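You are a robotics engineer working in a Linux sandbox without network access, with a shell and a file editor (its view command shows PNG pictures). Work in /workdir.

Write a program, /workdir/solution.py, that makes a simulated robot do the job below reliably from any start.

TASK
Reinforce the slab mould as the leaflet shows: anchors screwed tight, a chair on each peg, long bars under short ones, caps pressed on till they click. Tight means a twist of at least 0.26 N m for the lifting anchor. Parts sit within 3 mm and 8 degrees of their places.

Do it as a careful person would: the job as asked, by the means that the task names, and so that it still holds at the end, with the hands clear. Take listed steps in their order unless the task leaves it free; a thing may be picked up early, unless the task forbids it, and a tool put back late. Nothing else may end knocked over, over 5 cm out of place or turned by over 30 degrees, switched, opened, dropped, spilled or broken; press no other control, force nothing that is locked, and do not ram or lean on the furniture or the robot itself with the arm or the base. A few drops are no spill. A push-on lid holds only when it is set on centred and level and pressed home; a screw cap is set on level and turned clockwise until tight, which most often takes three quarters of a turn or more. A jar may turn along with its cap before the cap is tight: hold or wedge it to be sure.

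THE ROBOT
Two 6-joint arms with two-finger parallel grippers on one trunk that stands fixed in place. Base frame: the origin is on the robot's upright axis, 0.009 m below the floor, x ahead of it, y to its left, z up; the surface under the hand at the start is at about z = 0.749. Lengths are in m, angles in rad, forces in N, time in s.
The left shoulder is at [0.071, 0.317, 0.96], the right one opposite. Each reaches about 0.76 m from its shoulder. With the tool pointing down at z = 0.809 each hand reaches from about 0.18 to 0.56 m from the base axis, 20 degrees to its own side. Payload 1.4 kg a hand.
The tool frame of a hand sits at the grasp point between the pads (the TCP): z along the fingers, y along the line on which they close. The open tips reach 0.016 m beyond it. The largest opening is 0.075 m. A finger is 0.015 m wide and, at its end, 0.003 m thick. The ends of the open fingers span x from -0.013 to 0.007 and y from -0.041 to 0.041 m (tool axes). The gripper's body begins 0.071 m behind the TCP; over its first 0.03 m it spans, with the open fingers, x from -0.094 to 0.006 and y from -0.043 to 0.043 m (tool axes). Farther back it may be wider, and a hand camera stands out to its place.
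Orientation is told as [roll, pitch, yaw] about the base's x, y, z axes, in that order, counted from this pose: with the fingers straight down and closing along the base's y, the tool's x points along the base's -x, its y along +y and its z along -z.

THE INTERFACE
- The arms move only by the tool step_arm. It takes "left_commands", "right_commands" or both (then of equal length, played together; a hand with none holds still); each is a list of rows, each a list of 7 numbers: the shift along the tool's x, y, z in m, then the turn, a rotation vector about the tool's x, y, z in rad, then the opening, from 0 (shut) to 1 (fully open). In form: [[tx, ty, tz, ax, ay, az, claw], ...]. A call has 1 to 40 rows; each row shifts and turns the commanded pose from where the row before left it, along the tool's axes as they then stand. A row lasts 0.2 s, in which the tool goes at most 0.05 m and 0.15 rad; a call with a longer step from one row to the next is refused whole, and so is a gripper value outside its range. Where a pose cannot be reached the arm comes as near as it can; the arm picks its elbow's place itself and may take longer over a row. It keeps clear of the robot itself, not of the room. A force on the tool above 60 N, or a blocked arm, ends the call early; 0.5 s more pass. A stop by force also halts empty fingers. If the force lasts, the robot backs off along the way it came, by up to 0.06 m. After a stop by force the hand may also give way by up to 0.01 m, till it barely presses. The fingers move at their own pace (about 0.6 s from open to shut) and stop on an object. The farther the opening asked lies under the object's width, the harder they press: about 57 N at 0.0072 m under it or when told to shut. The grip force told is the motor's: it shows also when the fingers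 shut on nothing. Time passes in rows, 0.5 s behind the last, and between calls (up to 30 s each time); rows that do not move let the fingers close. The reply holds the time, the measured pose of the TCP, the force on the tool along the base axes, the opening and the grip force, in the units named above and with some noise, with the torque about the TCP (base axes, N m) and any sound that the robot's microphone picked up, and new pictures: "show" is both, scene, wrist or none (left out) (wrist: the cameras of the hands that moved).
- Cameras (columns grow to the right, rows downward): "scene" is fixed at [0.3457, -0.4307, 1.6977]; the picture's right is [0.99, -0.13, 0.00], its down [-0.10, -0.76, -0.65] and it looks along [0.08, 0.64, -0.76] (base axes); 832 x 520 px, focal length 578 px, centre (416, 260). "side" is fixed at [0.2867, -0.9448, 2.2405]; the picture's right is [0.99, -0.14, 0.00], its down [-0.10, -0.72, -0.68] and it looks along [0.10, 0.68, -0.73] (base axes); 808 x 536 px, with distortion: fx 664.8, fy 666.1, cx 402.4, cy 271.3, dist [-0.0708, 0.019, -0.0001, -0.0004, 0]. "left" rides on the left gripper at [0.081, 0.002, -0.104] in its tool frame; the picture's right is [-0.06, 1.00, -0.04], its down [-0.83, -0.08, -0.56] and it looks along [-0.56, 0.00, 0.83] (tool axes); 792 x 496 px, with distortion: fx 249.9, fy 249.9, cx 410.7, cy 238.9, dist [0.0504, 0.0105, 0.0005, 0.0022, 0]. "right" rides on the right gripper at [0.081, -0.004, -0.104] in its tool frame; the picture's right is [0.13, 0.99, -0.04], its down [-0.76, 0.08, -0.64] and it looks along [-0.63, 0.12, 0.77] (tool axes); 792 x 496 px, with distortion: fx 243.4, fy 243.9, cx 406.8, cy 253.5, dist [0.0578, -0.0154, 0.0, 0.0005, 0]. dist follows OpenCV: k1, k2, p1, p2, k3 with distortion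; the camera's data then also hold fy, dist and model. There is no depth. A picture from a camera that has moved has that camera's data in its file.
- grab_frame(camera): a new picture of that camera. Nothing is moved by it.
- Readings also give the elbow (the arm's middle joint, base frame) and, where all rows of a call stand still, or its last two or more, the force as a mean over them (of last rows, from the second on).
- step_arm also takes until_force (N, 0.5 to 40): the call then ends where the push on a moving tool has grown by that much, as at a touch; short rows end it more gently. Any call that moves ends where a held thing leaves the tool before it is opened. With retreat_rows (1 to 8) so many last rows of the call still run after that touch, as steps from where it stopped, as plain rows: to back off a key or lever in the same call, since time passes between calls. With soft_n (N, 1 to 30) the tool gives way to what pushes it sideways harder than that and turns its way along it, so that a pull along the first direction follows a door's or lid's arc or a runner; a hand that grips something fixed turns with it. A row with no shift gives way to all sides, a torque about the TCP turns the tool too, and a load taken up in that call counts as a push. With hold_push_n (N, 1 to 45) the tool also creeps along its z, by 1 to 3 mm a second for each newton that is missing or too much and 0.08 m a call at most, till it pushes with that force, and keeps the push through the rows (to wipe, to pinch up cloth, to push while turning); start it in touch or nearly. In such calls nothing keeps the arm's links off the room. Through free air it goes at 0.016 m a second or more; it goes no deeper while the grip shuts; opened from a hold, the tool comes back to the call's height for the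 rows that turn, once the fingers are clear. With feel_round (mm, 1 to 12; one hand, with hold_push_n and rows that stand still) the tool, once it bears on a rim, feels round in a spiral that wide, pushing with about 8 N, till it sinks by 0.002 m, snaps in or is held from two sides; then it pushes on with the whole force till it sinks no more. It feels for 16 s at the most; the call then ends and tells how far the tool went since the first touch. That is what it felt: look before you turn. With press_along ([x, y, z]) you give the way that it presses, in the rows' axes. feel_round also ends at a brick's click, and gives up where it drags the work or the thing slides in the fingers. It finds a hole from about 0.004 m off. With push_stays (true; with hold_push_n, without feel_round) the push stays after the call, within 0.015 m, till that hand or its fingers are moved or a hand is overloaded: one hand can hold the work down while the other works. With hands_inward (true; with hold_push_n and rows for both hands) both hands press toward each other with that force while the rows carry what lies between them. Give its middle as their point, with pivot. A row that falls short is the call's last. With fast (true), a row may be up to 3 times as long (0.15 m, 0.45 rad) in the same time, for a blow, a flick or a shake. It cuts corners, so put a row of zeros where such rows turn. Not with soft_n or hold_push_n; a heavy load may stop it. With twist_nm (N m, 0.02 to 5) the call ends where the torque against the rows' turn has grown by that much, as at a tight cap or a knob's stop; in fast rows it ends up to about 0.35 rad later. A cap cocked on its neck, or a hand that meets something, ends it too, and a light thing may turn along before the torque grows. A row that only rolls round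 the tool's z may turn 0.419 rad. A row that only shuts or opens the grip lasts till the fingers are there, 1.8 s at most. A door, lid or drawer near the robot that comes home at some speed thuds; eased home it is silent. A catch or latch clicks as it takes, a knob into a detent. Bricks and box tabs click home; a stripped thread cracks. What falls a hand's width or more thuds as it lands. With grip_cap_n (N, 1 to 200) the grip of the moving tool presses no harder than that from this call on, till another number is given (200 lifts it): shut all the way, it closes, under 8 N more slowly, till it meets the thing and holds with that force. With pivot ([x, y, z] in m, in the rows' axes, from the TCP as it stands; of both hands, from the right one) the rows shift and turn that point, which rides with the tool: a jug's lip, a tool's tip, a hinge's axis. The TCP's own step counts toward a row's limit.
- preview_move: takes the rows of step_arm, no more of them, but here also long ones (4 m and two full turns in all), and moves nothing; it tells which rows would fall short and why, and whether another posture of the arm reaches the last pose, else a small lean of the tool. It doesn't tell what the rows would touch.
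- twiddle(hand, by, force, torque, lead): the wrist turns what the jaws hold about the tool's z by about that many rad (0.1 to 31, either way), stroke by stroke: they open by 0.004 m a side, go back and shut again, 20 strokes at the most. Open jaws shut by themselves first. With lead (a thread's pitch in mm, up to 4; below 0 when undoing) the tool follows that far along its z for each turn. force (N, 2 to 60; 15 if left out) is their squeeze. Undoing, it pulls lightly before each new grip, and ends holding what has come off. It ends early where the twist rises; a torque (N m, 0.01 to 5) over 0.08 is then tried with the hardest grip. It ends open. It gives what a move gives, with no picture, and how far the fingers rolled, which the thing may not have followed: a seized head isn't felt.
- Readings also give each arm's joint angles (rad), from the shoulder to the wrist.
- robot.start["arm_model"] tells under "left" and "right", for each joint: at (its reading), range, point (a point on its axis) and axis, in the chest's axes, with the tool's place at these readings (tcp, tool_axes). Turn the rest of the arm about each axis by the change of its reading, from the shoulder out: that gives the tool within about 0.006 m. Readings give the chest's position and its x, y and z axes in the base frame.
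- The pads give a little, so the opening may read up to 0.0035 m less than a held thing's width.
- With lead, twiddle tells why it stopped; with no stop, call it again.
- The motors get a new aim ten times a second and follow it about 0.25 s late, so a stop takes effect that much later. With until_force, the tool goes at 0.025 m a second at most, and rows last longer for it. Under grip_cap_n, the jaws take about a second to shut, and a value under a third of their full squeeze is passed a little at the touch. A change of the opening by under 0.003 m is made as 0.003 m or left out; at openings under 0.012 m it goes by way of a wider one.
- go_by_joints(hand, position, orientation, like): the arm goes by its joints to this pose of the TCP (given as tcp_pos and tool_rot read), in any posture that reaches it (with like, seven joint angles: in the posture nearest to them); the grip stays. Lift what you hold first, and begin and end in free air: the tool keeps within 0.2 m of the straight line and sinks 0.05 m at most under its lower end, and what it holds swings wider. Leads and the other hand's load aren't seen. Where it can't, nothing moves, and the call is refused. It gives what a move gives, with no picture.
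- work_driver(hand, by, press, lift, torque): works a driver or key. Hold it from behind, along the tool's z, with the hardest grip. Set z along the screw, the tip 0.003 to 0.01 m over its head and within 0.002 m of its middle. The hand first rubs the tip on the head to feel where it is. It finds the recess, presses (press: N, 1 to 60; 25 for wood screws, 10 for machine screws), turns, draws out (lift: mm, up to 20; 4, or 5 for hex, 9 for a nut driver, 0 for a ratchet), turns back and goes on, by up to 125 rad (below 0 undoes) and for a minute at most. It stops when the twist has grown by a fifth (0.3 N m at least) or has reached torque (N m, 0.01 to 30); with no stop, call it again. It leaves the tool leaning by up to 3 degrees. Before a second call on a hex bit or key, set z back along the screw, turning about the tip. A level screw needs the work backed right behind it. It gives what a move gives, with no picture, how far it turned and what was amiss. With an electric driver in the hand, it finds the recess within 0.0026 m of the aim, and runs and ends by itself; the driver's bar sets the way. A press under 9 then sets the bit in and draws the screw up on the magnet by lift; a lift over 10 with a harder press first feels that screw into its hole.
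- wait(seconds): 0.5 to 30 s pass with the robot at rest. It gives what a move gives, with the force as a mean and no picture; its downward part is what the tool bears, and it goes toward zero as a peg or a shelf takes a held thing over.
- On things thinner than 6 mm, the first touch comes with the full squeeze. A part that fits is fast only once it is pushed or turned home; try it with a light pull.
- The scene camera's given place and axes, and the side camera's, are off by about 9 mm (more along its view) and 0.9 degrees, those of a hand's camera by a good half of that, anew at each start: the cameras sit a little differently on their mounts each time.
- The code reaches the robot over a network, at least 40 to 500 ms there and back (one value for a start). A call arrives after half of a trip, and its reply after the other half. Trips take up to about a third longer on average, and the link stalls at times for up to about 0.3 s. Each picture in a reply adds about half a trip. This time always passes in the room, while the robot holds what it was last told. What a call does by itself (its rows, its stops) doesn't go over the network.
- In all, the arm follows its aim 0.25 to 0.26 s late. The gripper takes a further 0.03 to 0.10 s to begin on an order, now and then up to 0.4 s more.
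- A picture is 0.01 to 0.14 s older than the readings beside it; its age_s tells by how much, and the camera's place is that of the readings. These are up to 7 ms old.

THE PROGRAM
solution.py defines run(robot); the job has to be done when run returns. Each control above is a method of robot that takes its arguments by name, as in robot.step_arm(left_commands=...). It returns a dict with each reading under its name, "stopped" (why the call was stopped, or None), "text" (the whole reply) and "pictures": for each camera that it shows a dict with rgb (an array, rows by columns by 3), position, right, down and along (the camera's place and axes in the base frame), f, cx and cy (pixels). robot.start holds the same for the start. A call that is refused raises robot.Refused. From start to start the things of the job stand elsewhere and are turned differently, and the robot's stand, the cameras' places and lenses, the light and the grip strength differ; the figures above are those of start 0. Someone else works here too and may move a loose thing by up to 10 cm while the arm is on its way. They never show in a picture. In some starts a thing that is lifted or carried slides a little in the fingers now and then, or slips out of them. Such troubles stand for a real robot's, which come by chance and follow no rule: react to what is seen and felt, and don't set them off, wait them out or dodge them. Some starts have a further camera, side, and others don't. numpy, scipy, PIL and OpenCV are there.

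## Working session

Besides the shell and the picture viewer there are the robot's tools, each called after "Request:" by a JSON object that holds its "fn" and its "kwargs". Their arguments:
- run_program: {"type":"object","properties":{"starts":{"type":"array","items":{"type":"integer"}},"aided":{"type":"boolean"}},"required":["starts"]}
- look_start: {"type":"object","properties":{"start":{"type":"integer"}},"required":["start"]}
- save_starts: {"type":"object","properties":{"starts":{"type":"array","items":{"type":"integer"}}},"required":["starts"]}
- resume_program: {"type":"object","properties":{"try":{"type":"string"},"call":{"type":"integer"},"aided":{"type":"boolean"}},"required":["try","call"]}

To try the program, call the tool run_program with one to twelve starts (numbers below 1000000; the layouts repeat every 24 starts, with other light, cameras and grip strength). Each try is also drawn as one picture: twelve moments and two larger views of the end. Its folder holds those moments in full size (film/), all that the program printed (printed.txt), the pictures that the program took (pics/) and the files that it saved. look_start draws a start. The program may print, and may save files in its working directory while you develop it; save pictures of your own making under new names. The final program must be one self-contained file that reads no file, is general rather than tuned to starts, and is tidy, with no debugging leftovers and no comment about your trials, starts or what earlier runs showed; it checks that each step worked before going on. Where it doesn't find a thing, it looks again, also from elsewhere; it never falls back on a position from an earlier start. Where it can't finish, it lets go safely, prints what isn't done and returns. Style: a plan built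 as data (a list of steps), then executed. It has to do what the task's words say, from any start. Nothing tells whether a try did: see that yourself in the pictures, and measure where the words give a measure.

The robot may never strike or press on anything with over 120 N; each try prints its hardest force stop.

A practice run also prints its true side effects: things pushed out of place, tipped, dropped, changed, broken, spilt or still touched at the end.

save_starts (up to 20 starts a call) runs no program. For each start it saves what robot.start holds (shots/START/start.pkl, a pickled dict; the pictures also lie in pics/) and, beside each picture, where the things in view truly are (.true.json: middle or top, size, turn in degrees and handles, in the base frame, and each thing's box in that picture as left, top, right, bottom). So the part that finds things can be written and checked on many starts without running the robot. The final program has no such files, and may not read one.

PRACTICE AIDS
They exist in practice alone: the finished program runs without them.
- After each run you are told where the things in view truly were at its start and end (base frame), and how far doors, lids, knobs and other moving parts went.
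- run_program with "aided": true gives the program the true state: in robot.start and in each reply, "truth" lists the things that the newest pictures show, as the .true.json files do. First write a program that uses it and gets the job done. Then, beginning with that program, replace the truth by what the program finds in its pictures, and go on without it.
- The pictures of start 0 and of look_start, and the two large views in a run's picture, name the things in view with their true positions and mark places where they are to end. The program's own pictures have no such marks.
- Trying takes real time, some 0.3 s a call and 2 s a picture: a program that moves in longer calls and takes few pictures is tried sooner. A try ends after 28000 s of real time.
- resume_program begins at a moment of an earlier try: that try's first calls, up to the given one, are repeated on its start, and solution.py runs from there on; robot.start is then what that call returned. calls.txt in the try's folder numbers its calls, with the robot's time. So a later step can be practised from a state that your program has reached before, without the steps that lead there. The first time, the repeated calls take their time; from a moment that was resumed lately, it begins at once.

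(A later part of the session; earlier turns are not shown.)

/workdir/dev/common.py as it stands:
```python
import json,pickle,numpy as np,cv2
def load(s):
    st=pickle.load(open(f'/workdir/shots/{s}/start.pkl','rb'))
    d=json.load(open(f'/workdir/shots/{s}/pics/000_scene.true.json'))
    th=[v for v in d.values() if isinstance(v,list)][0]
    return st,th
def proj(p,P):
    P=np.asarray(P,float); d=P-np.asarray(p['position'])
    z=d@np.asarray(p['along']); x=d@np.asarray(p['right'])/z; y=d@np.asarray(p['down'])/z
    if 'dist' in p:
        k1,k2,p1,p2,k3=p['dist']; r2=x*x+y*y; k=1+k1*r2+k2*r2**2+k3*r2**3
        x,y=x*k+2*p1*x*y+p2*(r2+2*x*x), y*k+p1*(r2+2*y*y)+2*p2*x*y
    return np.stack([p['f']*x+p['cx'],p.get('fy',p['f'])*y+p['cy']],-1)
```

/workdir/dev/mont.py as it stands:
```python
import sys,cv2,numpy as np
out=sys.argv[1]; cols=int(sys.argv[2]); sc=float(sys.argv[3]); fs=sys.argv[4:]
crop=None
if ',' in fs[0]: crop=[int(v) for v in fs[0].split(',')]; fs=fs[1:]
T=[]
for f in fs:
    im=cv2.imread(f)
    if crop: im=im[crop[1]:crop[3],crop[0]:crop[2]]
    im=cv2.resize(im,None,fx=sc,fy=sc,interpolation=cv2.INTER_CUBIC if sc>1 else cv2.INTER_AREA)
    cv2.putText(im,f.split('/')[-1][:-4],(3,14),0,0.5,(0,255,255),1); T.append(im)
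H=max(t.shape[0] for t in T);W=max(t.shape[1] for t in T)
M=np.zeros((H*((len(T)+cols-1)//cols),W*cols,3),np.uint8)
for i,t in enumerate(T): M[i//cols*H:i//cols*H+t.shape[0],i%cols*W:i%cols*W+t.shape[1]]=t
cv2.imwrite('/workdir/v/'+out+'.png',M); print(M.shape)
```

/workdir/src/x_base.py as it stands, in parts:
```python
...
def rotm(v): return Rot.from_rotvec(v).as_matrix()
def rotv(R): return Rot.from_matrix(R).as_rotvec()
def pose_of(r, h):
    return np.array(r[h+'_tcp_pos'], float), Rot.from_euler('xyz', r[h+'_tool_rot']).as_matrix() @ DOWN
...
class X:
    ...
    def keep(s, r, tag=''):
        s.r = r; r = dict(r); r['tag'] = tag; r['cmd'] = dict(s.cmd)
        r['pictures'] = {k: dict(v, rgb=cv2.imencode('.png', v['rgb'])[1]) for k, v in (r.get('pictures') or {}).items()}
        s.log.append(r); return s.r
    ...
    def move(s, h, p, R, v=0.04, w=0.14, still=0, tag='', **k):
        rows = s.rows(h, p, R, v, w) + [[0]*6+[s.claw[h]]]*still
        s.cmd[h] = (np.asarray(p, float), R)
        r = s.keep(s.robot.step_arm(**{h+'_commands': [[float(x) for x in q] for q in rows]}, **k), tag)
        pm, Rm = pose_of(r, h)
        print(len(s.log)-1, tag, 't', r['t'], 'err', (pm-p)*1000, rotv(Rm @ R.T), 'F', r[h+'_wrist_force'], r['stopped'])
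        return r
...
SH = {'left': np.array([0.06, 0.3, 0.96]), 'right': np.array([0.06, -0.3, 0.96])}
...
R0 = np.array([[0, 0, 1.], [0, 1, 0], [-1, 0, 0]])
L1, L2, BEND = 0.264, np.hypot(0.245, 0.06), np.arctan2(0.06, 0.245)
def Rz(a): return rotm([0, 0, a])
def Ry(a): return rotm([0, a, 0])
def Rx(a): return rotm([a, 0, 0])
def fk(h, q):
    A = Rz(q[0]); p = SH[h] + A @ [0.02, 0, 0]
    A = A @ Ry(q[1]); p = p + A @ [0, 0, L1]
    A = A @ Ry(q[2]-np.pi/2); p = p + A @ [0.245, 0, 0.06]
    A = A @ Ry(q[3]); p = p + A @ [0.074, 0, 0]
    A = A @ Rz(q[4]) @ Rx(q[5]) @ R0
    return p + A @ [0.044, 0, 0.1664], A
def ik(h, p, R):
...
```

```bash
cd /workdir/runs/005_start6; grep -c '!!' ../005_*/printed.txt; head -8 printed.txt; cd pics; python3 /workdir/dev/mont.py a 4 0.5 $(ls *_left.png | sed -n '2p;5p;9p;14p;15p;16p;17p;20p') $(ls *_right.png | sed -n '2p;5p;9p;14p;15p;16p;17p;20p')
```

```text
../005_start10/printed.txt:0
../005_start5/printed.txt:0
../005_start6/printed.txt:0
0  t 3.9 err [-0.9266  0.8033 -5.3117] [0.0153 0.0179 0.0117] F [-0.1, -0.5, -1.2] None
1  t 7.0 err [-4.4055 -0.5594 -1.0383] [0.0038 0.0142 0.0037] F [-2.3, 0.5, -0.5] None
2  t 11.4 err [-0.3405 -1.9355 -1.0869] [ 0.0023  0.0127 -0.013 ] F [2.4, -1.4, 1.0] None
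3  t 16.0 err [0.0723 1.5602 0.5492] [-0.0007 -0.0018  0.0112] F [-3.1, 1.6, -1.3] None
4  t 21.2 err [-1.6732 -0.6769  1.7564] [-0.0025 -0.0086  0.007 ] F [-4.3, 1.9, -2.2] None
5  t 25.9 err [-0.0717 -0.1062 -3.2755] [ 0.0198  0.0098 -0.0094] F [3.1, -2.0, 0.8] None
6  t 30.6 err [-1.2439  0.0302 -8.3495] [0.0057 0.0219 0.0119] F [0.6, 0.9, -2.0] None
7  t 34.2 err [ 0.3774 -1.0472  6.6185] [ 0.0038 -0.0153 -0.0096] F [0.0, -0.4, 1.6] None
(992, 1584, 3)
```

View /workdir/v/a.png

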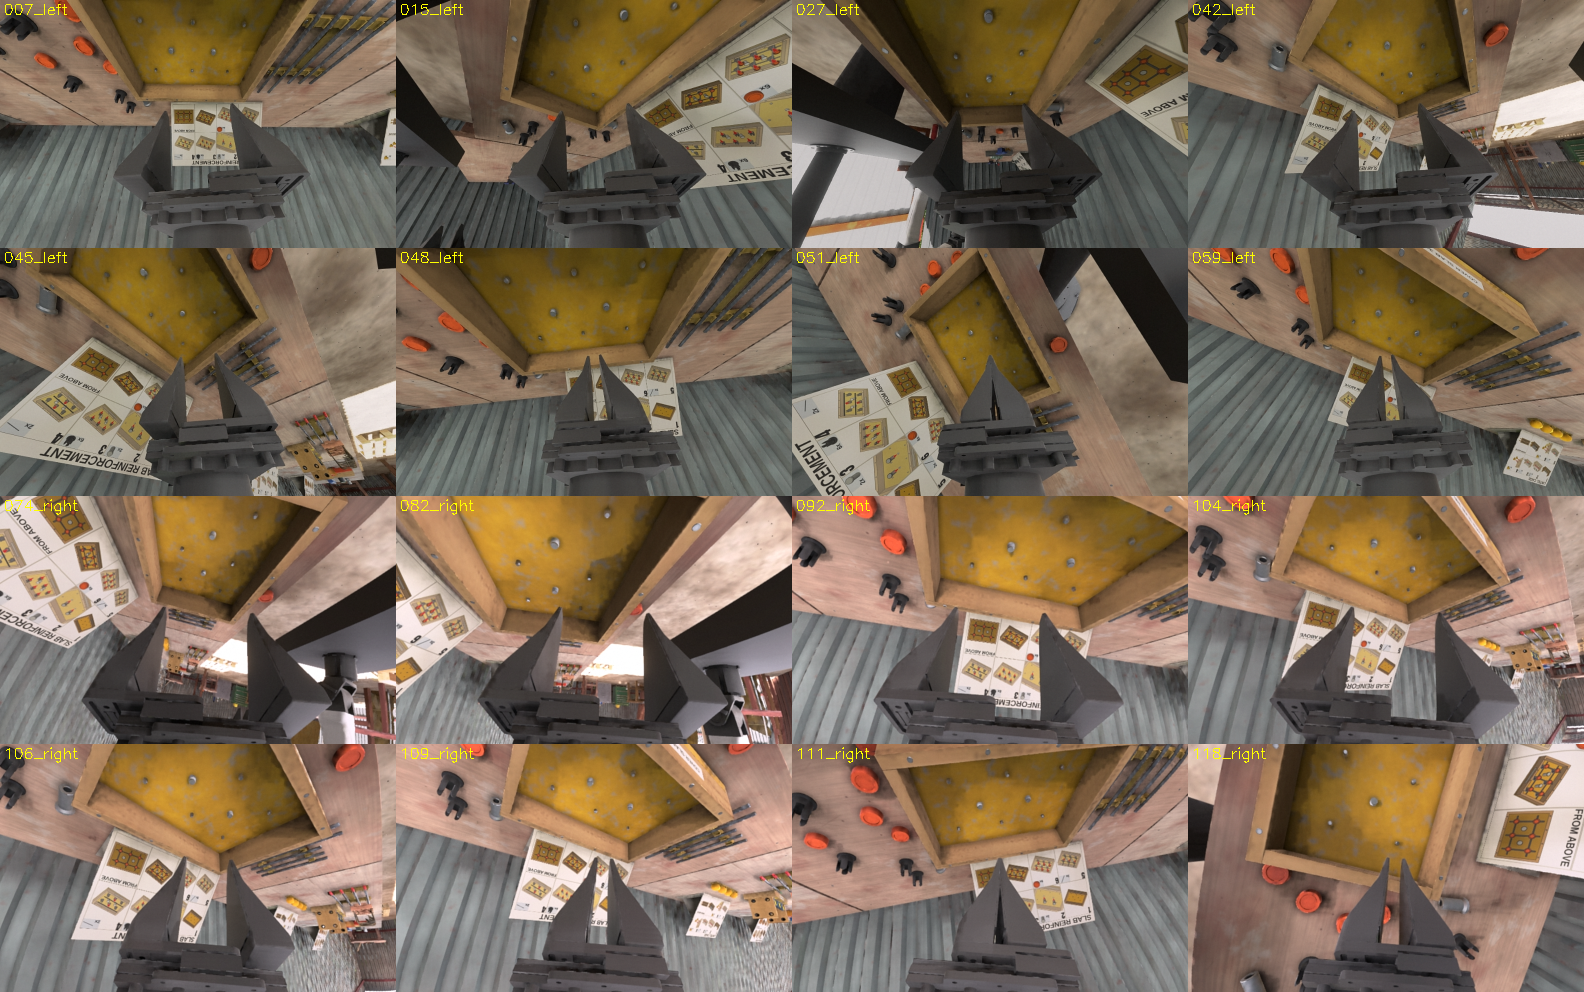

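```bash
cd /workdir/dev; cat > sfm.py <<'EOF'
import sys; sys.path.insert(0,'/workdir/src')
from x_base import *
from common import proj
import scipy.sparse as sp, scipy.sparse.linalg as spl
def axes(p):
    M=np.stack([p['right'],p['down'],p['along']],1); u,_,v=np.linalg.svd(M); return u@v
def norm_rays(p,uv):
    K=np.array([[p['f'],0,p['cx']],[0,p.get('fy',p['f']),p['cy']],[0,0,1]])
    n=cv2.undistortPointsIter(np.asarray(uv,float).reshape(-1,1,2),K,np.array(p.get('dist',np.zeros(5)),float),None,None,(3,30,1e-8)).reshape(-1,2)
    d=np.c_[n,np.ones(len(n))]; return d/np.linalg.norm(d,axis=1)[:,None]
def views(run):
    V=[]
    for r in pickle.load(open(f'/workdir/runs/{run}/log.pkl','rb')):
        for h,p in r['pictures'].items():
            if h in('left','right'):
                p=dict(p,rgb=cv2.imdecode(p['rgb'],1),h=h,tool=pose_of(r,h),gap=r[h+'_finger_gap'],truth=r.get('truth'),cmd=r['cmd'][h],F=r[h+'_wrist_force'])
                V.append(p)
    return V
if __name__=='__main__':
  run=sys.argv[1]; V=views(run)
  sift=cv2.SIFT_create(2500,contrastThreshold=0.008)
  for p in V:
    R=axes(p); g=cv2.cvtColor(p['rgb'],cv2.COLOR_RGB2GRAY); g=cv2.addWeighted(g,.5,p['rgb'][...,2],.5,0)
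    tp,tR=p['tool']; m=np.full(g.shape,255,np.uint8); hg=p['gap']/2
    for s in(-1,1):
        P=np.array([[0.008,s*(hg-.006),.022],[0.008,s*(hg+.01),.022],[0.003,s*(hg+.035),-.07],[-.08,s*(hg-.006),-.07],[0,s*(hg-.006),-.08]])
        cv2.fillConvexPoly(m,cv2.convexHull(proj(p,P@tR.T+tp).astype(np.int32)),0)
    P=np.array([[0,y,z] for y in(-.06,.06) for z in(-.06,-.115)]); cv2.fillConvexPoly(m,cv2.convexHull(proj(p,P@tR.T+tp).astype(np.int32)),0)
    p['feat']=[]
    for mode in(0,1):
        if mode==0:
            f=lambda u,v:np.stack([(u-500)/300,-(v-500)/300,-np.ones_like(u)],-1); sz=(1000,1000)
        else:
            f=lambda u,v:np.stack([np.cos(-(u-940)/300),np.sin(-(u-940)/300),-(v-100)/300],-1); sz=(1880,400)
        U,W=np.meshgrid(np.arange(sz[0],dtype=float),np.arange(sz[1],dtype=float)); D=f(U,W)
        okk=(D@R[:,2])/np.linalg.norm(D,axis=-1)>0.45
        uv=proj(p,D+p['position']).astype(np.float32)-0.5; uv[~okk]=-100
        im=cv2.remap(g,uv[...,0],uv[...,1],cv2.INTER_LINEAR); mm=cv2.erode(cv2.remap(m,uv[...,0],uv[...,1],0),np.ones((11,11)))
        k,d=sift.detectAndCompute(im,mm)
        if d is None: p['feat'].append((np.zeros((0,3)),None)); continue
        k=np.array([q.pt for q in k])-0.25; D=f(k[:,0],k[:,1]); D/=np.linalg.norm(D,axis=1)[:,None]
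        p['feat'].append((D@R,np.sqrt(d/d.sum(1)[:,None])))
  par={}
  def find(a):
    while par.setdefault(a,a)!=a: a=par[a]
    return a
  for i in range(len(V)):
    for j in range(i):
        M=[]
        for mode in(0,1):
            (a,da),(b,db)=V[i]['feat'][mode],V[j]['feat'][mode]
            if len(a)<5 or len(b)<5: continue
            S=da@db.T; k=S.argmax(1); s1=S.max(1); mut=S.argmax(0)[k]==np.arange(len(a)); S[np.arange(len(a)),k]=0
            g=mut&((2-2*s1)<0.55*(2-2*S.max(1)))
            M+=[(mode,x,k[x],a[x],b[k[x]]) for x in np.where(g)[0]]
        if len(M)<25: continue
        A=np.array([m[3] for m in M]);B=np.array([m[4] for m in M])
        E,inl=cv2.findEssentialMat(A[:,:2]/A[:,2:],B[:,:2]/B[:,2:],np.eye(3),cv2.RANSAC,.999,1.0/250)
        for m,o in zip(M,inl.ravel()):
            if o: par[find((i,m[0],m[1]))]=find((j,m[0],m[2]))
  T={}
  for a in list(par): T.setdefault(find(a),[]).append(a)
  T=[t for t in T.values() if len(t)>=4 and len({a[0] for a in t})==len(t)]
  Rs=np.array([axes(p) for p in V]); Cs=np.array([p['position'] for p in V]); R0s=Rs.copy();C0s=Cs.copy()
  X=[];ci=[];pi=[];d=[]
  for t in T:
    D=np.array([Rs[i]@V[i]['feat'][m][0][k] for i,m,k in t]); C=Cs[[a[0] for a in t]]
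    Q=np.eye(3)-D[:,:,None]*D[:,None]; x=np.linalg.solve(Q.sum(0),np.einsum('nij,nj->i',Q,C))
    e=x-C; dist=np.linalg.norm(e,axis=1)
    if ((e*D).sum(1)/dist).min()<0.98 or dist.min()<0.08 or dist.max()>1.5: continue
    for i,m,k in t: ci.append(i);pi.append(len(X));d.append(V[i]['feat'][m][0][k])
    X.append(x)
  X=np.array(X);ci=np.array(ci);pi=np.array(pi);d=np.array(d); n=len(V)
  def skew(v): 
    S=np.zeros(v.shape+(3,)); S[:,0,1]=-v[:,2];S[:,0,2]=v[:,1];S[:,1,2]=-v[:,0]; return S-S.transpose(0,2,1)
  for it in range(40):
    e=X[pi]-Cs[ci]; L=np.linalg.norm(e,axis=1); u=e/L[:,None]; w=np.einsum('nij,nj->ni',Rs[ci],d); r=u-w
    c=max(0.002,0.08*0.7**it); wt=1/np.sqrt(1+(r**2).sum(1)/c**2)/0.002
    Q=(np.eye(3)-u[:,:,None]*u[:,None])/L[:,None,None]
    Jb=np.concatenate([-Q,skew(w),Q],2)*wt[:,None,None]
    cols=np.concatenate([ci[:,None]*6+np.arange(6),n*6+pi[:,None]*3+np.arange(3)],1)
    J=sp.csr_matrix((Jb.ravel(),(np.repeat(np.arange(len(r)*3),9),np.repeat(cols[:,None],3,1).ravel())),shape=(len(r)*3,n*6+X.size))
    pw=np.r_[np.tile([1/.02**2]*3+[1/.1**2]*3,n),np.zeros(X.size)]
    pr=np.r_[np.c_[Cs-C0s,rotv(Rs@R0s.transpose(0,2,1))].ravel(),np.zeros(X.size)]
    H=(J.T@J+sp.diags(pw+100)).tocsc(); dx=-spl.spsolve(H,J.T@(r*wt[:,None]).ravel()+pw*pr,permc_spec='MMD_AT_PLUS_A')
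    dc=dx[:n*6].reshape(n,6); Cs=Cs+dc[:,:3]; Rs=rotm(dc[:,3:])@Rs; X=X+dx[n*6:].reshape(-1,3)
  res=np.linalg.norm(r,axis=1)
  print(run,len(X),len(r),'median px',np.median(res)*250,'per view',np.bincount(ci[res<.004],minlength=n))
  pickle.dump(dict(Rs=Rs,Cs=Cs,X=X,ci=ci,pi=pi,d=d,res=res),open(f'/workdir/runs/{run}/sfm.pkl','wb'))
EOF
time (OMP_NUM_THREADS=1 python3 sfm.py 005_start6 2>&1 | tail -4 & OMP_NUM_THREADS=1 python3 sfm.py 005_start10 2>&1 | tail -4; wait; python3 sfm.py 005_start5 2>&1 | tail -4)
```

```text
/workdir/dev/sfm.py:37: RuntimeWarning: overflow encountered in cast
  uv=proj(p,D+p['position']).astype(np.float32)-0.5; uv[~okk]=-100
005_start10 2102 15601 median px 0.1920561189128225 per view [503 396 356 435 346 305 205 314 272 431 394 487 402 419 488 403 419 353 350 351 272 212 328 424 252 294 209 122 517 367 271 318 213 285 259 283 240  87 304
 125 310 325 254 322]
/workdir/dev/sfm.py:37: RuntimeWarning: overflow encountered in cast
  uv=proj(p,D+p['position']).astype(np.float32)-0.5; uv[~okk]=-100
005_start6 2218 16686 median px 0.20540666039587002 per view [406 284 281 275 228 159 285 127 233 174 334 327 385 395 328 365 307 300 351 285 369 205 387 461 494 178 350 455 350 408 222 517 200 381 522 478 573 464 506
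 230 323 390 523 522]
/workdir/dev/common.py:11: RuntimeWarning: invalid value encountered in multiply
  k1,k2,p1,p2,k3=p['dist']; r2=x*x+y*y; k=1+k1*r2+k2*r2**2+k3*r2**3
005_start5 1789 13555 median px 0.21572088406926906 per view [304 226 188 118 100 111 122 260 225 261 260 218 286 243 254 213 220 179 112 150 246 120 444 301 418 261 435 493 381 302 163 478 365 352 508 336 436 303 384
 301 369 306 153 322]
real	2m6.089s
user	3m20.327s
sys	0m14.960s
```

```bash
cd /workdir/dev; cat > align.py <<'EOF'
from sfm import *
from scipy.optimize import least_squares
import warnings; warnings.simplefilter('ignore')
def setpose(p,C,R): return dict(p,position=C,right=R[:,0],down=R[:,1],along=R[:,2])
def aligned(run):
    V=views(run); S=pickle.load(open(f'/workdir/runs/{run}/sfm2.pkl','rb'))
    return [dict(setpose(p,C,R),nom=(p['position'],axes(p))) for p,C,R in zip(V,S['Cs'],S['Rs'])],S
if __name__=='__main__':
 for run in sys.argv[1:]:
  V=views(run); S=pickle.load(open(f'/workdir/runs/{run}/sfm.pkl','rb'))
  caps=np.array([t['centre'] for t in V[0]['truth'] if 'cap' in t['name']]); zt=V[0]['truth'][0]['foot_top_z'][0]
  obs=[]
  for i,p in enumerate(V):
    f=p['rgb'].astype(float)+5; m=((f[...,0]/f[...,1]>1.9)&(f[...,0]>70)).astype(np.uint8)
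    m=cv2.morphologyEx(m,cv2.MORPH_CLOSE,np.ones((3,3)))
    for c in cv2.findContours(m,cv2.RETR_EXTERNAL,cv2.CHAIN_APPROX_NONE)[0]:
        c=c[:,0]
        if len(c)<40 or c.min()<2 or c[:,0].max()>789: continue
        mm=np.zeros_like(m); cv2.fillPoly(mm,[c],1); v,u=np.nonzero(mm)
        D=norm_rays(p,np.c_[u,v]+.5); w=D[:,2]**3/p['f']**2; d=S['Rs'][i]@(w@D); d/=np.linalg.norm(d)
        e=caps-S['Cs'][i]; L=np.linalg.norm(e,axis=1); k=np.argmax(e@d/L)
        sz=[t['size'] for t in V[0]['truth'] if 'cap' in t['name']][0]
        A=(np.pi*sz[0]**2/4*abs(d[2])+sz[0]*sz[2]*np.hypot(*d[:2]))/L[k]**2
        if np.linalg.norm(np.cross(e[k],d))<0.025 and 0.85<w.sum()/A<1.25: obs.append((i,k,d))
  I=[o[0] for o in obs];K=[o[1] for o in obs];D=np.array([o[2] for o in obs]); c0=caps.mean(0)
  X=S['X']; tab=X[(abs(X[:,2]-zt)<0.03)&(X[:,0]<.8)]
  T=lambda x,P:(1+x[6])*(P-c0)@rotm(x[3:6]).T+c0+x[:3]
  def f(x,tb):
    e=caps[K]-T(x,S['Cs'][I]); return np.r_[np.cross(e,D@rotm(x[3:6]).T).ravel()/0.001,(T(x,tb)[:,2]-zt)/0.001]
  x=least_squares(f,np.zeros(7),args=(tab[:0],),loss='cauchy').x
  for th in(.008,.003,.002):
    tb=tab[abs(T(x,tab)[:,2]-zt)<th]; s=least_squares(f,x,args=(tb,),loss='cauchy'); x=s.x
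  print(run,len(obs),len(tb),x,np.median(abs(s.fun[:len(obs)*3])),np.median(abs(s.fun[len(obs)*3:])))
  S['X']=T(x,X);S['Cs']=T(x,S['Cs']);S['Rs']=rotm(x[3:6])@S['Rs']; pickle.dump(S,open(f'/workdir/runs/{run}/sfm2.pkl','wb'))
  h,e=np.histogram(S['X'][:,2]-zt,np.arange(-.005,.11,.001)); print([(round(a*1000+.5,1),b) for a,b in zip(e.tolist(),h.tolist()) if b>12])
EOF
python3 align.py 005_start6 005_start10 005_start5
cat > errm.py <<'EOF'
from align import *
for run in sys.argv[1:]:
  V,S=aligned(run)
  for p in V[::2]:
    tp,tR=p['tool']; C,R=p['nom']; dR=axes(p)@R.T; tt=p['position']+dR@(tp-C); q=ik(p['h'],tp,tR); A=Rz(q[0]).T
    print(p['h'][0],np.round(q,2),'dTCP',np.round(A@(tt-tp)*1000,1),'dR',np.round(np.degrees(A@rotv(dR)),2))
EOF
python3 errm.py 005_start6
```

```text
005_start6 28 312 [ 0.0048 -0.0004 -0.012   0.0098 -0.0222  0.0149  0.0291] 0.16126882206559529 0.5566585806943691
[(-4.5, 18), (-3.5, 17), (-2.5, 40), (-1.5, 62), (-0.5, 136), (0.5, 121), (1.5, 49), (2.5, 21), (3.5, 15), (7.5, 13), (11.5, 13), (18.5, 32), (19.5, 94), (20.5, 200), (21.5, 47), (22.5, 20), (26.5, 15), (27.5, 21), (32.5, 16), (41.5, 22), (42.5, 22), (43.5, 15), (44.5, 14), (45.5, 17), (46.5, 29), (47.5, 16), (49.5, 18), (51.5, 15), (52.5, 17), (55.5, 20), (59.5, 17), (62.5, 15), (63.5, 22), (71.5, 18), (79.5, 19), (80.5, 59)]
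005_start10 14 259 [ 0.0076  0.0025  0.0016 -0.0038 -0.0174  0.0063 -0.0149] 0.2633558704822898 0.6044821603419237
[(-2.5, 29), (-1.5, 40), (-0.5, 97), (0.5, 101), (1.5, 37), (2.5, 28), (3.5, 16), (18.5, 15), (19.5, 56), (20.5, 256), (21.5, 46), (22.5, 19), (39.5, 16), (40.5, 14), (41.5, 26), (42.5, 17), (44.5, 13), (45.5, 18), (46.5, 20), (47.5, 19), (48.5, 13), (49.5, 13), (51.5, 24), (53.5, 17), (54.5, 14), (55.5, 15), (57.5, 13), (58.5, 19), (59.5, 14), (61.5, 18), (62.5, 18), (63.5, 15), (65.5, 23), (67.5, 21), (69.5, 15), (73.5, 17), (74.5, 16), (75.5, 13), (79.5, 15), (80.5, 72), (81.5, 20)]
l [-0.38  0.04  1.76  0.92  0.11 -0.38] dTCP [ 4.8 -4.9 -0.4] dR [-0.76 -0.42  1.91]
l [-0.42  0.57  1.17  1.3  -0.01  1.11] dTCP [-6.1 -5.1 -2.2] dR [-0.19  0.37  2.4 ]
l [-0.51  0.29  1.49  1.18 -0.06  1.44] dTCP [-7.9 -1.2 -3.9] dR [-0.28  0.78  2.63]
l [-0.74  0.59  1.24  1.39  0.26  0.76] dTCP [-3.2 -3.7 -4.4] dR [ 0.4  -0.52  2.64]
l [-0.7   0.7   1.06  1.43  0.23  1.09] dTCP [-5.7 -2.4 -3.9] dR [ 0.36 -0.13  2.69]
l [-0.71  0.11  1.94  0.63  0.27  0.14] dTCP [ 1.2 -3.7 -4.3] dR [-0.61 -0.33  1.97]
l [-0.66  0.6   1.12  1.37  0.45 -1.49] dTCP [ 6.8  6.3 -1.4] dR [ 0.83 -1.02  2.24]
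l [-0.35  0.33  1.68  0.81  0.11 -0.23] dTCP [ 4.4 -3.6 -1.4] dR [-0.68 -0.34  2.44]
l [-0.25  0.6   1.25  1.12 -0.1  -1.14] dTCP [ 8.   3.1 -0.8] dR [0.17 0.   2.67]
l [-0.34  0.03  2.01  0.66 -0.03 -0.74] dTCP [ 6.3 -1.8  0.5] dR [-0.53 -0.17  2.22]
l [-0.13  0.03  1.75  1.18 -0.16 -0.53] dTCP [ 6.2 -3.8  0. ] dR [-0.29 -0.07  2.33]
r [ 0.66  0.55  1.14  1.09  0.31 -0.9 ] dTCP [ 5.9 -0.9  1.9] dR [-1.29 -4.03 -0.09]
r [ 0.9   0.76  0.88  1.13 -0.19  0.14] dTCP [-1.3  3.8 -0.5] dR [-1.34 -2.94  0.17]
r [ 0.54  0.86  0.61  1.39  0.36 -0.76] dTCP [ 7.2  1.1 -3.2] dR [-1.06 -3.73  0.67]
r [ 0.87  0.36  1.57  0.82 -0.38  1.39] dTCP [-2.8 13.7 -0.7] dR [-0.73 -2.47  0.23]
r [0.19 0.75 1.2  1.1  0.59 1.48] dTCP [-10.8   8.    2.8] dR [-0.45 -3.55  0.9 ]
r [ 0.59  0.55  1.44  0.72  0.41 -0.1 ] dTCP [-1.9  1.  -1.6] dR [-1.48 -3.55  0.26]
r [ 0.85  0.53  1.27  0.89 -0.02  0.28] dTCP [-2.3  3.7 -1.1] dR [-1.39 -2.96  0.19]
r [ 0.94  0.51  1.2   0.99 -0.2   0.42] dTCP [-1.7  6.5 -1.1] dR [-1.34 -2.67  0.19]
r [ 0.99  0.7   0.92  1.19 -0.15  0.45] dTCP [-1.2  6.3 -2.4] dR [-1.34 -2.74  0.09]
r [0.43 0.59 1.57 0.62 0.46 1.94] dTCP [-8.5 13.3  6.9] dR [-0.58 -3.4   0.88]
r [ 0.81  0.81  0.85  1.17 -0.11  0.26] dTCP [-2.4  5.7 -1.3] dR [-1.34 -2.99  0.41]Traceback (most recent call last):
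  File "/workdir/dev/align.py", line 30, in <module>
    x=least_squares(f,np.zeros(7),args=(tab[:0],),loss='cauchy').x
      ~~~~~~~~~~~~~^^^^^^^^^^^^^^^^^^^^^^^^^^^^^^^^^^^^^^^^^^^^^
    return func(*args, **kwargs)
    vector_fun = VectorFunction(
        fun_wrapped,
    ...<6 lines>...
        workers=workers
    )
    self._update_fun()
    ~~~~~~~~~~~~~~~~^^
    self.f = self.fun_wrapped(xp_copy(self.x))
             ~~~~~~~~~~~~~~~~^^^^^^^^^^^^^^^^^
    return np.atleast_1d(self.fun(x))
                         ~~~~~~~~^^^
    return self.f(x, *self.args, **self.kwargs)
           ~~~~~~^^^^^^^^^^^^^^^^^^^^^^^^^^^^^^
  File "/workdir/dev/align.py", line 29, in f
    e=caps[K]-T(x,S['Cs'][I]); return np.r_[np.cross(e,D@rotm(x[3:6]).T).ravel()/0.001,(T(x,tb)[:,2]-zt)/0.001]
                                                       ~^~~~~~~~~~~~~~~
ValueError: matmul: Input operand 1 has a mismatch in its core dimension 0, with gufunc signature (n?,k),(k,m?)->(n?,m?) (size 3 is different from 0)
```

```bash
cd /workdir/dev; sed -i 's|f\[...,0\]/f\[...,1\]>1.9|f[...,0]/f[...,1]>1.45*np.median(f[:200,:,0]/f[:200,:,1])|' align.py; python3 align.py 005_start5 005_start10 | cut -c1-200
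cat > errfit.py <<'EOF'
from align import *
def chain(h,q):
    A=Rz(q[0]); P=[SH[h]]; ax=[A[:,2]]; p=SH[h]+A@[.02,0,0]; P+=[p]; ax+=[A[:,1]]
    A=A@Ry(q[1]); p=p+A@[0,0,L1]; P+=[p]; ax+=[A[:,1]]
    A=A@Ry(q[2]-np.pi/2); p=p+A@[.245,0,.06]; P+=[p]; ax+=[A[:,1]]
    A=A@Ry(q[3]); p=p+A@[.074,0,0]; P+=[p]; ax+=[A[:,2]]
    A=A@Rz(q[4]); P+=[p]; ax+=[A[:,0]]; A=A@Rx(q[5])@R0
    P=np.array(P);ax=np.array(ax)
    M=[(1,(P[1]+P[2])/2,1.24),(2,(P[2]+P[3])/2,.85),(3,P[4],.46),(4,P[4]+A@[0,0,.02],.35),(5,P[4]+A@[0,0,.07],.55)]
    tau=np.array([sum(ax[j]@np.cross(c-P[j],[0,0,-9.8*m]) for k,c,m in M if k>=j) for j in range(6)])
    return P,ax,tau
if __name__=='__main__':
 for run in sys.argv[1:]:
  V,S=aligned(run)
  for h in('left','right'):
    W=[p for p in V if p['h']==h]; Q=np.array([ik(h,*p['tool']) for p in W]); Qc=np.array([ik(h,*p['cmd']) for p in W])
    tau=np.array([chain(h,q)[2] for q in Q]); dirn=np.sign(np.diff(Qc,axis=0,prepend=Qc[:1]))
    tp,tR=W[0]['tool']; mc=np.mean([p['tool'][1].T@(p['nom'][0]-p['tool'][0]) for p in W],0); mR=Rot.from_matrix([p['tool'][1].T@p['nom'][1] for p in W]).mean().as_matrix()
    Q=np.array([ik(h,p['tool'][0],p['nom'][1]@mR.T) for p in W])
    for name,sel in(('off',[]),('off+sag',[18,19,20,21]),('+dir',list(range(18,28))),('+sgn',list(range(18,22))+[28,29]),('all',list(range(18,30)))):
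      idx=list(range(18))+sel
      def f(y):
        x=np.zeros(30);x[idx]=y; r=[]
        for p,q,t,d in zip(W,Q,tau,dirn):
            qq=q+x[:6]+np.r_[0,x[18:22],0]*t+x[22:28]*d+np.r_[0,0,0,x[28:30],0]*np.tanh(t/0.1)
            a,R=fk(h,qq); C=a+R@(mc+x[6:9]); Rc=R@rotm(x[9:12])@mR
            G=rotm(x[15:18]); C=G@(C-[.4,0,.75])+[.4,0,.75]+x[12:15]; Rc=G@Rc
            A=Rz(q[0]).T
            r+=[*(A@(C-p['position'])/.0003),*(A@rotv(Rc@axes(p).T)/.001)]
        return np.r_[r,x[:12]/.03,x[12:15]/.001,x[15:18]/.003,x[18:]/.02]
      s=least_squares(f,np.zeros(len(idx))); r=s.fun[:len(W)*6].reshape(-1,6)
      print(run,h,name,'rms mm',np.round(r[:,:3].std(0)*.3,2),'mrad',np.round(r[:,3:].std(0),2))
    print('   off',np.round(s.x[:6]*1e3,1),'mount',np.round(s.x[6:12]*1e3,1),'glob',np.round(s.x[12:18]*1e3,1),'\n   sag',np.round(s.x[18:22]*1e3,1),'dir',np.round(s.x[22:28]*1e3,1),'sgn',np.round(s.x[28:]*1e3,1))
EOF
python3 errfit.py 005_start6 005_start10 005_start5
```

```text
005_start5 12 193 [-0.003  -0.007  -0.0095 -0.0156  0.0318  0.0004  0.0168] 0.36057143571062433 0.6274097760465835
[(-2.5, 20), (-1.5, 33), (-0.5, 66), (0.5, 67), (1.5, 43), (2.5, 17), (3.5, 15), (20.5, 27), (21.5, 168), (22.5, 256), (23.5, 39), (24.5, 22), (25.5, 15), (27.5, 14), (35.5, 15), (40.5, 13), (44.5, 15
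005_start10 26 262 [ 0.0079  0.0031  0.0015 -0.0038 -0.0179  0.0069 -0.0139] 0.3956048733283436 0.6013904646377521
[(-2.5, 29), (-1.5, 39), (-0.5, 102), (0.5, 96), (1.5, 40), (2.5, 26), (3.5, 14), (18.5, 15), (19.5, 66), (20.5, 254), (21.5, 38), (22.5, 19), (25.5, 13), (39.5, 14), (40.5, 16), (41.5, 26), (42.5, 16
005_start6 left off rms mm [0.39 0.63 0.41] mrad [1.48 2.38 2.77]
005_start6 left off+sag rms mm [0.21 0.58 0.24] mrad [1.43 1.19 2.78]
005_start6 left +dir rms mm [0.22 0.19 0.15] mrad [1.15 1.02 1.25]
005_start6 left +sgn rms mm [0.19 0.57 0.22] mrad [1.3  0.95 2.77]
005_start6 left all rms mm [0.17 0.18 0.13] mrad [1.01 0.64 1.16]
   off [  8.2   3.5   5.8   4.1  -0.2 -21.4] mount [ -2.4  -7.7   1.2   6.4  -5.  -20.5] glob [  2.8  -0.6   0.9   3.6 -14.6  -5.8] 
   sag [  0.6  -1.1   5.  -19.3] dir [-2.6 -0.7 -0.2 -0.3 -0.5 -0.9] sgn [2.3 3.7]
005_start6 right off rms mm [0.7  0.8  0.81] mrad [1.25 1.53 3.06]
005_start6 right off+sag rms mm [0.71 0.77 0.56] mrad [1.13 1.45 3.08]
005_start6 right +dir rms mm [0.68 0.29 0.55] mrad [0.76 1.33 1.55]
005_start6 right +sgn rms mm [0.71 0.77 0.56] mrad [1.12 1.44 3.08]
005_start6 right all rms mm [0.68 0.29 0.55] mrad [0.73 1.33 1.53]
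   off [  9.4 -12.1  32.2 -66.7   1.   -4.6] mount [ 5.4 -6.1 -0.7 10.6  2.  -3.9] glob [ -7.   -3.1   3.5  -3.9 -14.   -8.9] 
   sag [ 1.5 -3.3 10.1 -9.5] dir [-2.5 -0.3 -0.3 -0.3 -1.2 -1.1] sgn [-7.1  2.5]
005_start10 left off rms mm [0.54 0.79 0.44] mrad [1.62 1.36 2.44]
005_start10 left off+sag rms mm [0.52 0.75 0.38] mrad [1.57 0.77 2.39]
005_start10 left +dir rms mm [0.41 0.4  0.31] mrad [1.22 0.63 0.85]
005_start10 left +sgn rms mm [0.52 0.75 0.38] mrad [1.56 0.76 2.4 ]
005_start10 left all rms mm [0.4  0.41 0.31] mrad [1.15 0.61 0.84]
   off [  4.3   4.2   9.3  -6.7 -11.2  16.5] mount [ 1.5  2.  -0.5 -0.3 -3.7 16.3] glob [  2.7  -1.    1.3   4.9 -17.1  -4.3] 
   sag [ 0.5 -1.   6.9 -5.9] dir [-2.5 -0.8 -0.8 -0.7 -0.7 -0.9] sgn [-0.4  1.8]
005_start10 right off rms mm [0.61 1.05 0.56] mrad [1.74 1.73 2.72]
005_start10 right off+sag rms mm [0.58 1.03 0.47] mrad [1.33 1.17 2.69]
005_start10 right +dir rms mm [0.43 0.42 0.39] mrad [1.05 0.94 1.12]
005_start10 right +sgn rms mm [0.61 1.02 0.47] mrad [1.27 0.84 2.71]
005_start10 right all rms mm [0.43 0.41 0.38] mrad [0.85 0.68 1.15]
   off [ -4.7   4.1  -3.   -5.9  -0.  -28.9] mount [-10.1  -5.3   2.6   0.1  14.4 -28.1] glob [  2.4   1.8   1.8  -5.6 -17.    0.9] 
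   sag [  0.6   1.7   6.  -22.2] dir [-3.  -0.9 -0.9 -0.5 -1.5 -0.6] sgn [1.8 5.2]
005_start5 left off rms mm [0.49 0.7  0.43] mrad [1.47 1.19 2.84]
005_start5 left off+sag rms mm [0.35 0.67 0.38] mrad [1.24 0.98 2.95]
005_start5 left +dir rms mm [0.19 0.32 0.25] mrad [0.78 0.73 0.82]
005_start5 left +sgn rms mm [0.35 0.67 0.38] mrad [1.22 0.92 2.97]
005_start5 left all rms mm [0.2  0.33 0.23] mrad [0.64 0.65 0.85]
   off [ 20.5  -4.4  -6.6  30.5 -32.3  11.9] mount [ 5.1 -4.7  4.  -5.5  4.  12.5] glob [ 4.2 -0.5 -0.9  6.5 -3.7 -9.7] 
   sag [ 1.   1.5  2.  -4.6] dir [-2.5 -0.9  0.1 -0.2 -1.2 -1.1] sgn [3.4 2.8]
005_start5 right off rms mm [0.41 0.79 0.37] mrad [1.97 1.49 2.5 ]
005_start5 right off+sag rms mm [0.29 0.76 0.3 ] mrad [1.68 0.88 2.46]
005_start5 right +dir rms mm [0.19 0.39 0.24] mrad [1.32 0.71 1.27]
005_start5 right +sgn rms mm [0.29 0.75 0.29] mrad [1.55 0.78 2.43]
005_start5 right all rms mm [0.19 0.37 0.23] mrad [1.16 0.7  1.17]
   off [ -3.3   3.   -0.6  49.7 -18.4   0.3] mount [-2.8  0.6  5.4  4.3  3.7  0.3] glob [ 9.2  3.5  2.3  1.5 -9.6 14.9] 
   sag [  0.5   0.9   5.3 -36.6] dir [-2.3 -0.6 -0.  -0.3 -1.  -0.8] sgn [1.9 7. ]
```

```bash
cd /workdir/dev; cat > ortho.py <<'EOF'
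from align import *
from common import load
def handmask(p):
    tp,tR=p['tool']; C,R=p['nom']; q=setpose(p,C,R); m=np.full(p['rgb'].shape[:2],1,np.uint8); hg=p['gap']/2
    for s in(-1,1):
        P=np.array([[0.008,s*(hg-.006),.022],[0.008,s*(hg+.01),.022],[0.003,s*(hg+.035),-.07],[-.08,s*(hg-.006),-.07],[0,s*(hg-.006),-.08]])
        cv2.fillConvexPoly(m,cv2.convexHull(proj(q,P@tR.T+tp).astype(np.int32)),0)
    P=np.array([[0,y,z] for y in(-.06,.06) for z in(-.06,-.115)]); cv2.fillConvexPoly(m,cv2.convexHull(proj(q,P@tR.T+tp).astype(np.int32)),0)
    return m
def ortho(V,P,nrm=(0,0,1),mc=0.6):
    st=[]
    for p in V:
        uv=(proj(p,P)-.5).astype(np.float32); e=P-p['position']; e/=np.linalg.norm(e,axis=-1,keepdims=True)
        im=cv2.remap(p['rgb'],uv[...,0],uv[...,1],cv2.INTER_CUBIC).astype(np.float16); m=cv2.remap(handmask(p),uv[...,0],uv[...,1],0)
        im[(m==0)|(e@p['along']<.4)|(-e@nrm<mc)]=np.nan; st.append(im)
    return np.nan_to_num(np.nanmedian(np.array(st),0)).astype(np.uint8)
if __name__=='__main__':
    A=[]
    for s in range(24):
        th=load(s)[1]; g=lambda n:[t['size'] for t in th if n in t['name']][0]
        A.append([g('long')[2],g('short')[2],g('long')[0],g('bar chair')[0],g('bar chair')[2],g('cap')[0],g('cap')[2]])
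    A=np.array(A); print((A/A[:,:1]).mean(0)*310,(A/A[:,:1]).std(0)*310,np.sort(A[:,0])/.31)
    V,S=aligned('005_start10'); zt=.738; T=[]
    for z in(.0205,.0805):
        Y,X=np.meshgrid(np.arange(.31,-.14,-.0005),np.arange(.56,.23,-.0005))
        T.append(ortho(V,np.stack([X,Y,X*0+zt+z],-1),mc=.8))
    cv2.imwrite('/workdir/v/a.png',np.hstack(T)[...,::-1])
EOF
python3 ortho.py
```

```text
[310.     209.9389   9.9377  41.0106  46.7617  39.5254  16.0263] [0.     0.3595 0.2991 0.2759 0.2738 0.305  0.2354] [0.9387 0.9419 0.9452 0.9452 0.971  0.9806 0.9935 0.9968 1.     1.0032 1.0065 1.0097 1.0194 1.0258 1.0355 1.0355 1.0387 1.0452 1.0516 1.0645 1.0677 1.0677
 1.0742 1.0774]
```

View /workdir/v/a.png

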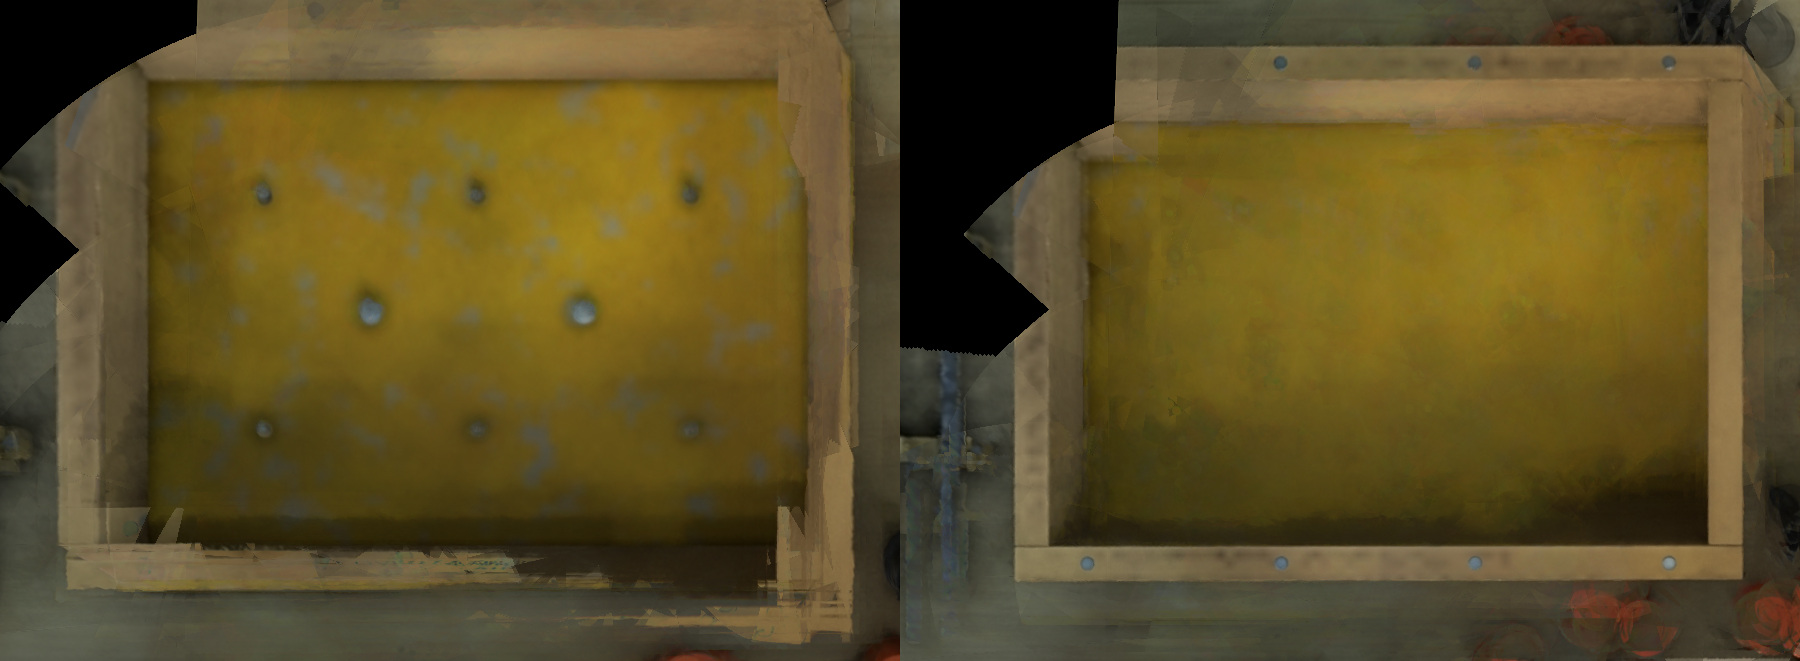

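```bash
cd /workdir/dev; cat > g0.py <<'EOF'
from align import *
from common import load
import os
M=[]
for s in sorted(map(int,os.listdir('../shots'))):
    st,_=load(s)
    for h in('left','right'):
        p=st['pictures'][h]; tp,tR=pose_of(st,h)
        M.append(np.r_[tR.T@(p['position']-tp)*1000,tR.T@p['along'],(tR.T@p['right'])[0],p['f'],p['cx'],p['cy'],p['dist'][:2]])
M=np.array(M); print(M.mean(0),M.std(0),M.min(0),M.max(0),sep='\n')
V=views('005_start5'); T=[]
for i in(12,13,15):
    im=V[i]['rgb'][170:470,150:680]; im=(255*(im/255.)**.6).astype(np.uint8); T.append(cv2.resize(im,None,fx=1.7,fy=1.7,interpolation=cv2.INTER_CUBIC))
st,_=load(10); a=cv2.resize(st['pictures']['scene']['rgb'][50:220,280:490],None,fx=3,fy=3,interpolation=cv2.INTER_CUBIC)
st,_=load(2); b=cv2.resize(st['pictures']['scene']['rgb'][140:310,200:410],None,fx=3,fy=3,interpolation=cv2.INTER_CUBIC)
st,_=load(1); c=cv2.resize(st['pictures']['scene']['rgb'][0:170,400:610],None,fx=3,fy=3,interpolation=cv2.INTER_CUBIC)
B=(255*(np.vstack([a,b,c])/255.)**.6).astype(np.uint8)
cv2.imwrite('../v/a.png',np.hstack([np.vstack(T),B])[...,::-1])
EOF
python3 g0.py
```

```text
[  82.3331    0.3599 -103.0975   -0.6061    0.0041    0.7908    0.0052  259.0452  396.7161  247.3597    0.0419   -0.0098]
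[ 3.0525  8.4962  1.8241  0.041   0.0684  0.0322  0.1104 28.5775 11.0599  7.5494  0.0229  0.0114]
[  76.5831  -13.6711 -106.5652   -0.6775   -0.1242    0.7353   -0.1947  217.2     372.2     233.1       0.0014   -0.0419]
[  88.8809   14.4347 -100.0322   -0.5405    0.1281    0.841     0.196   342.4     419.8     261.6       0.079     0.0147]
```

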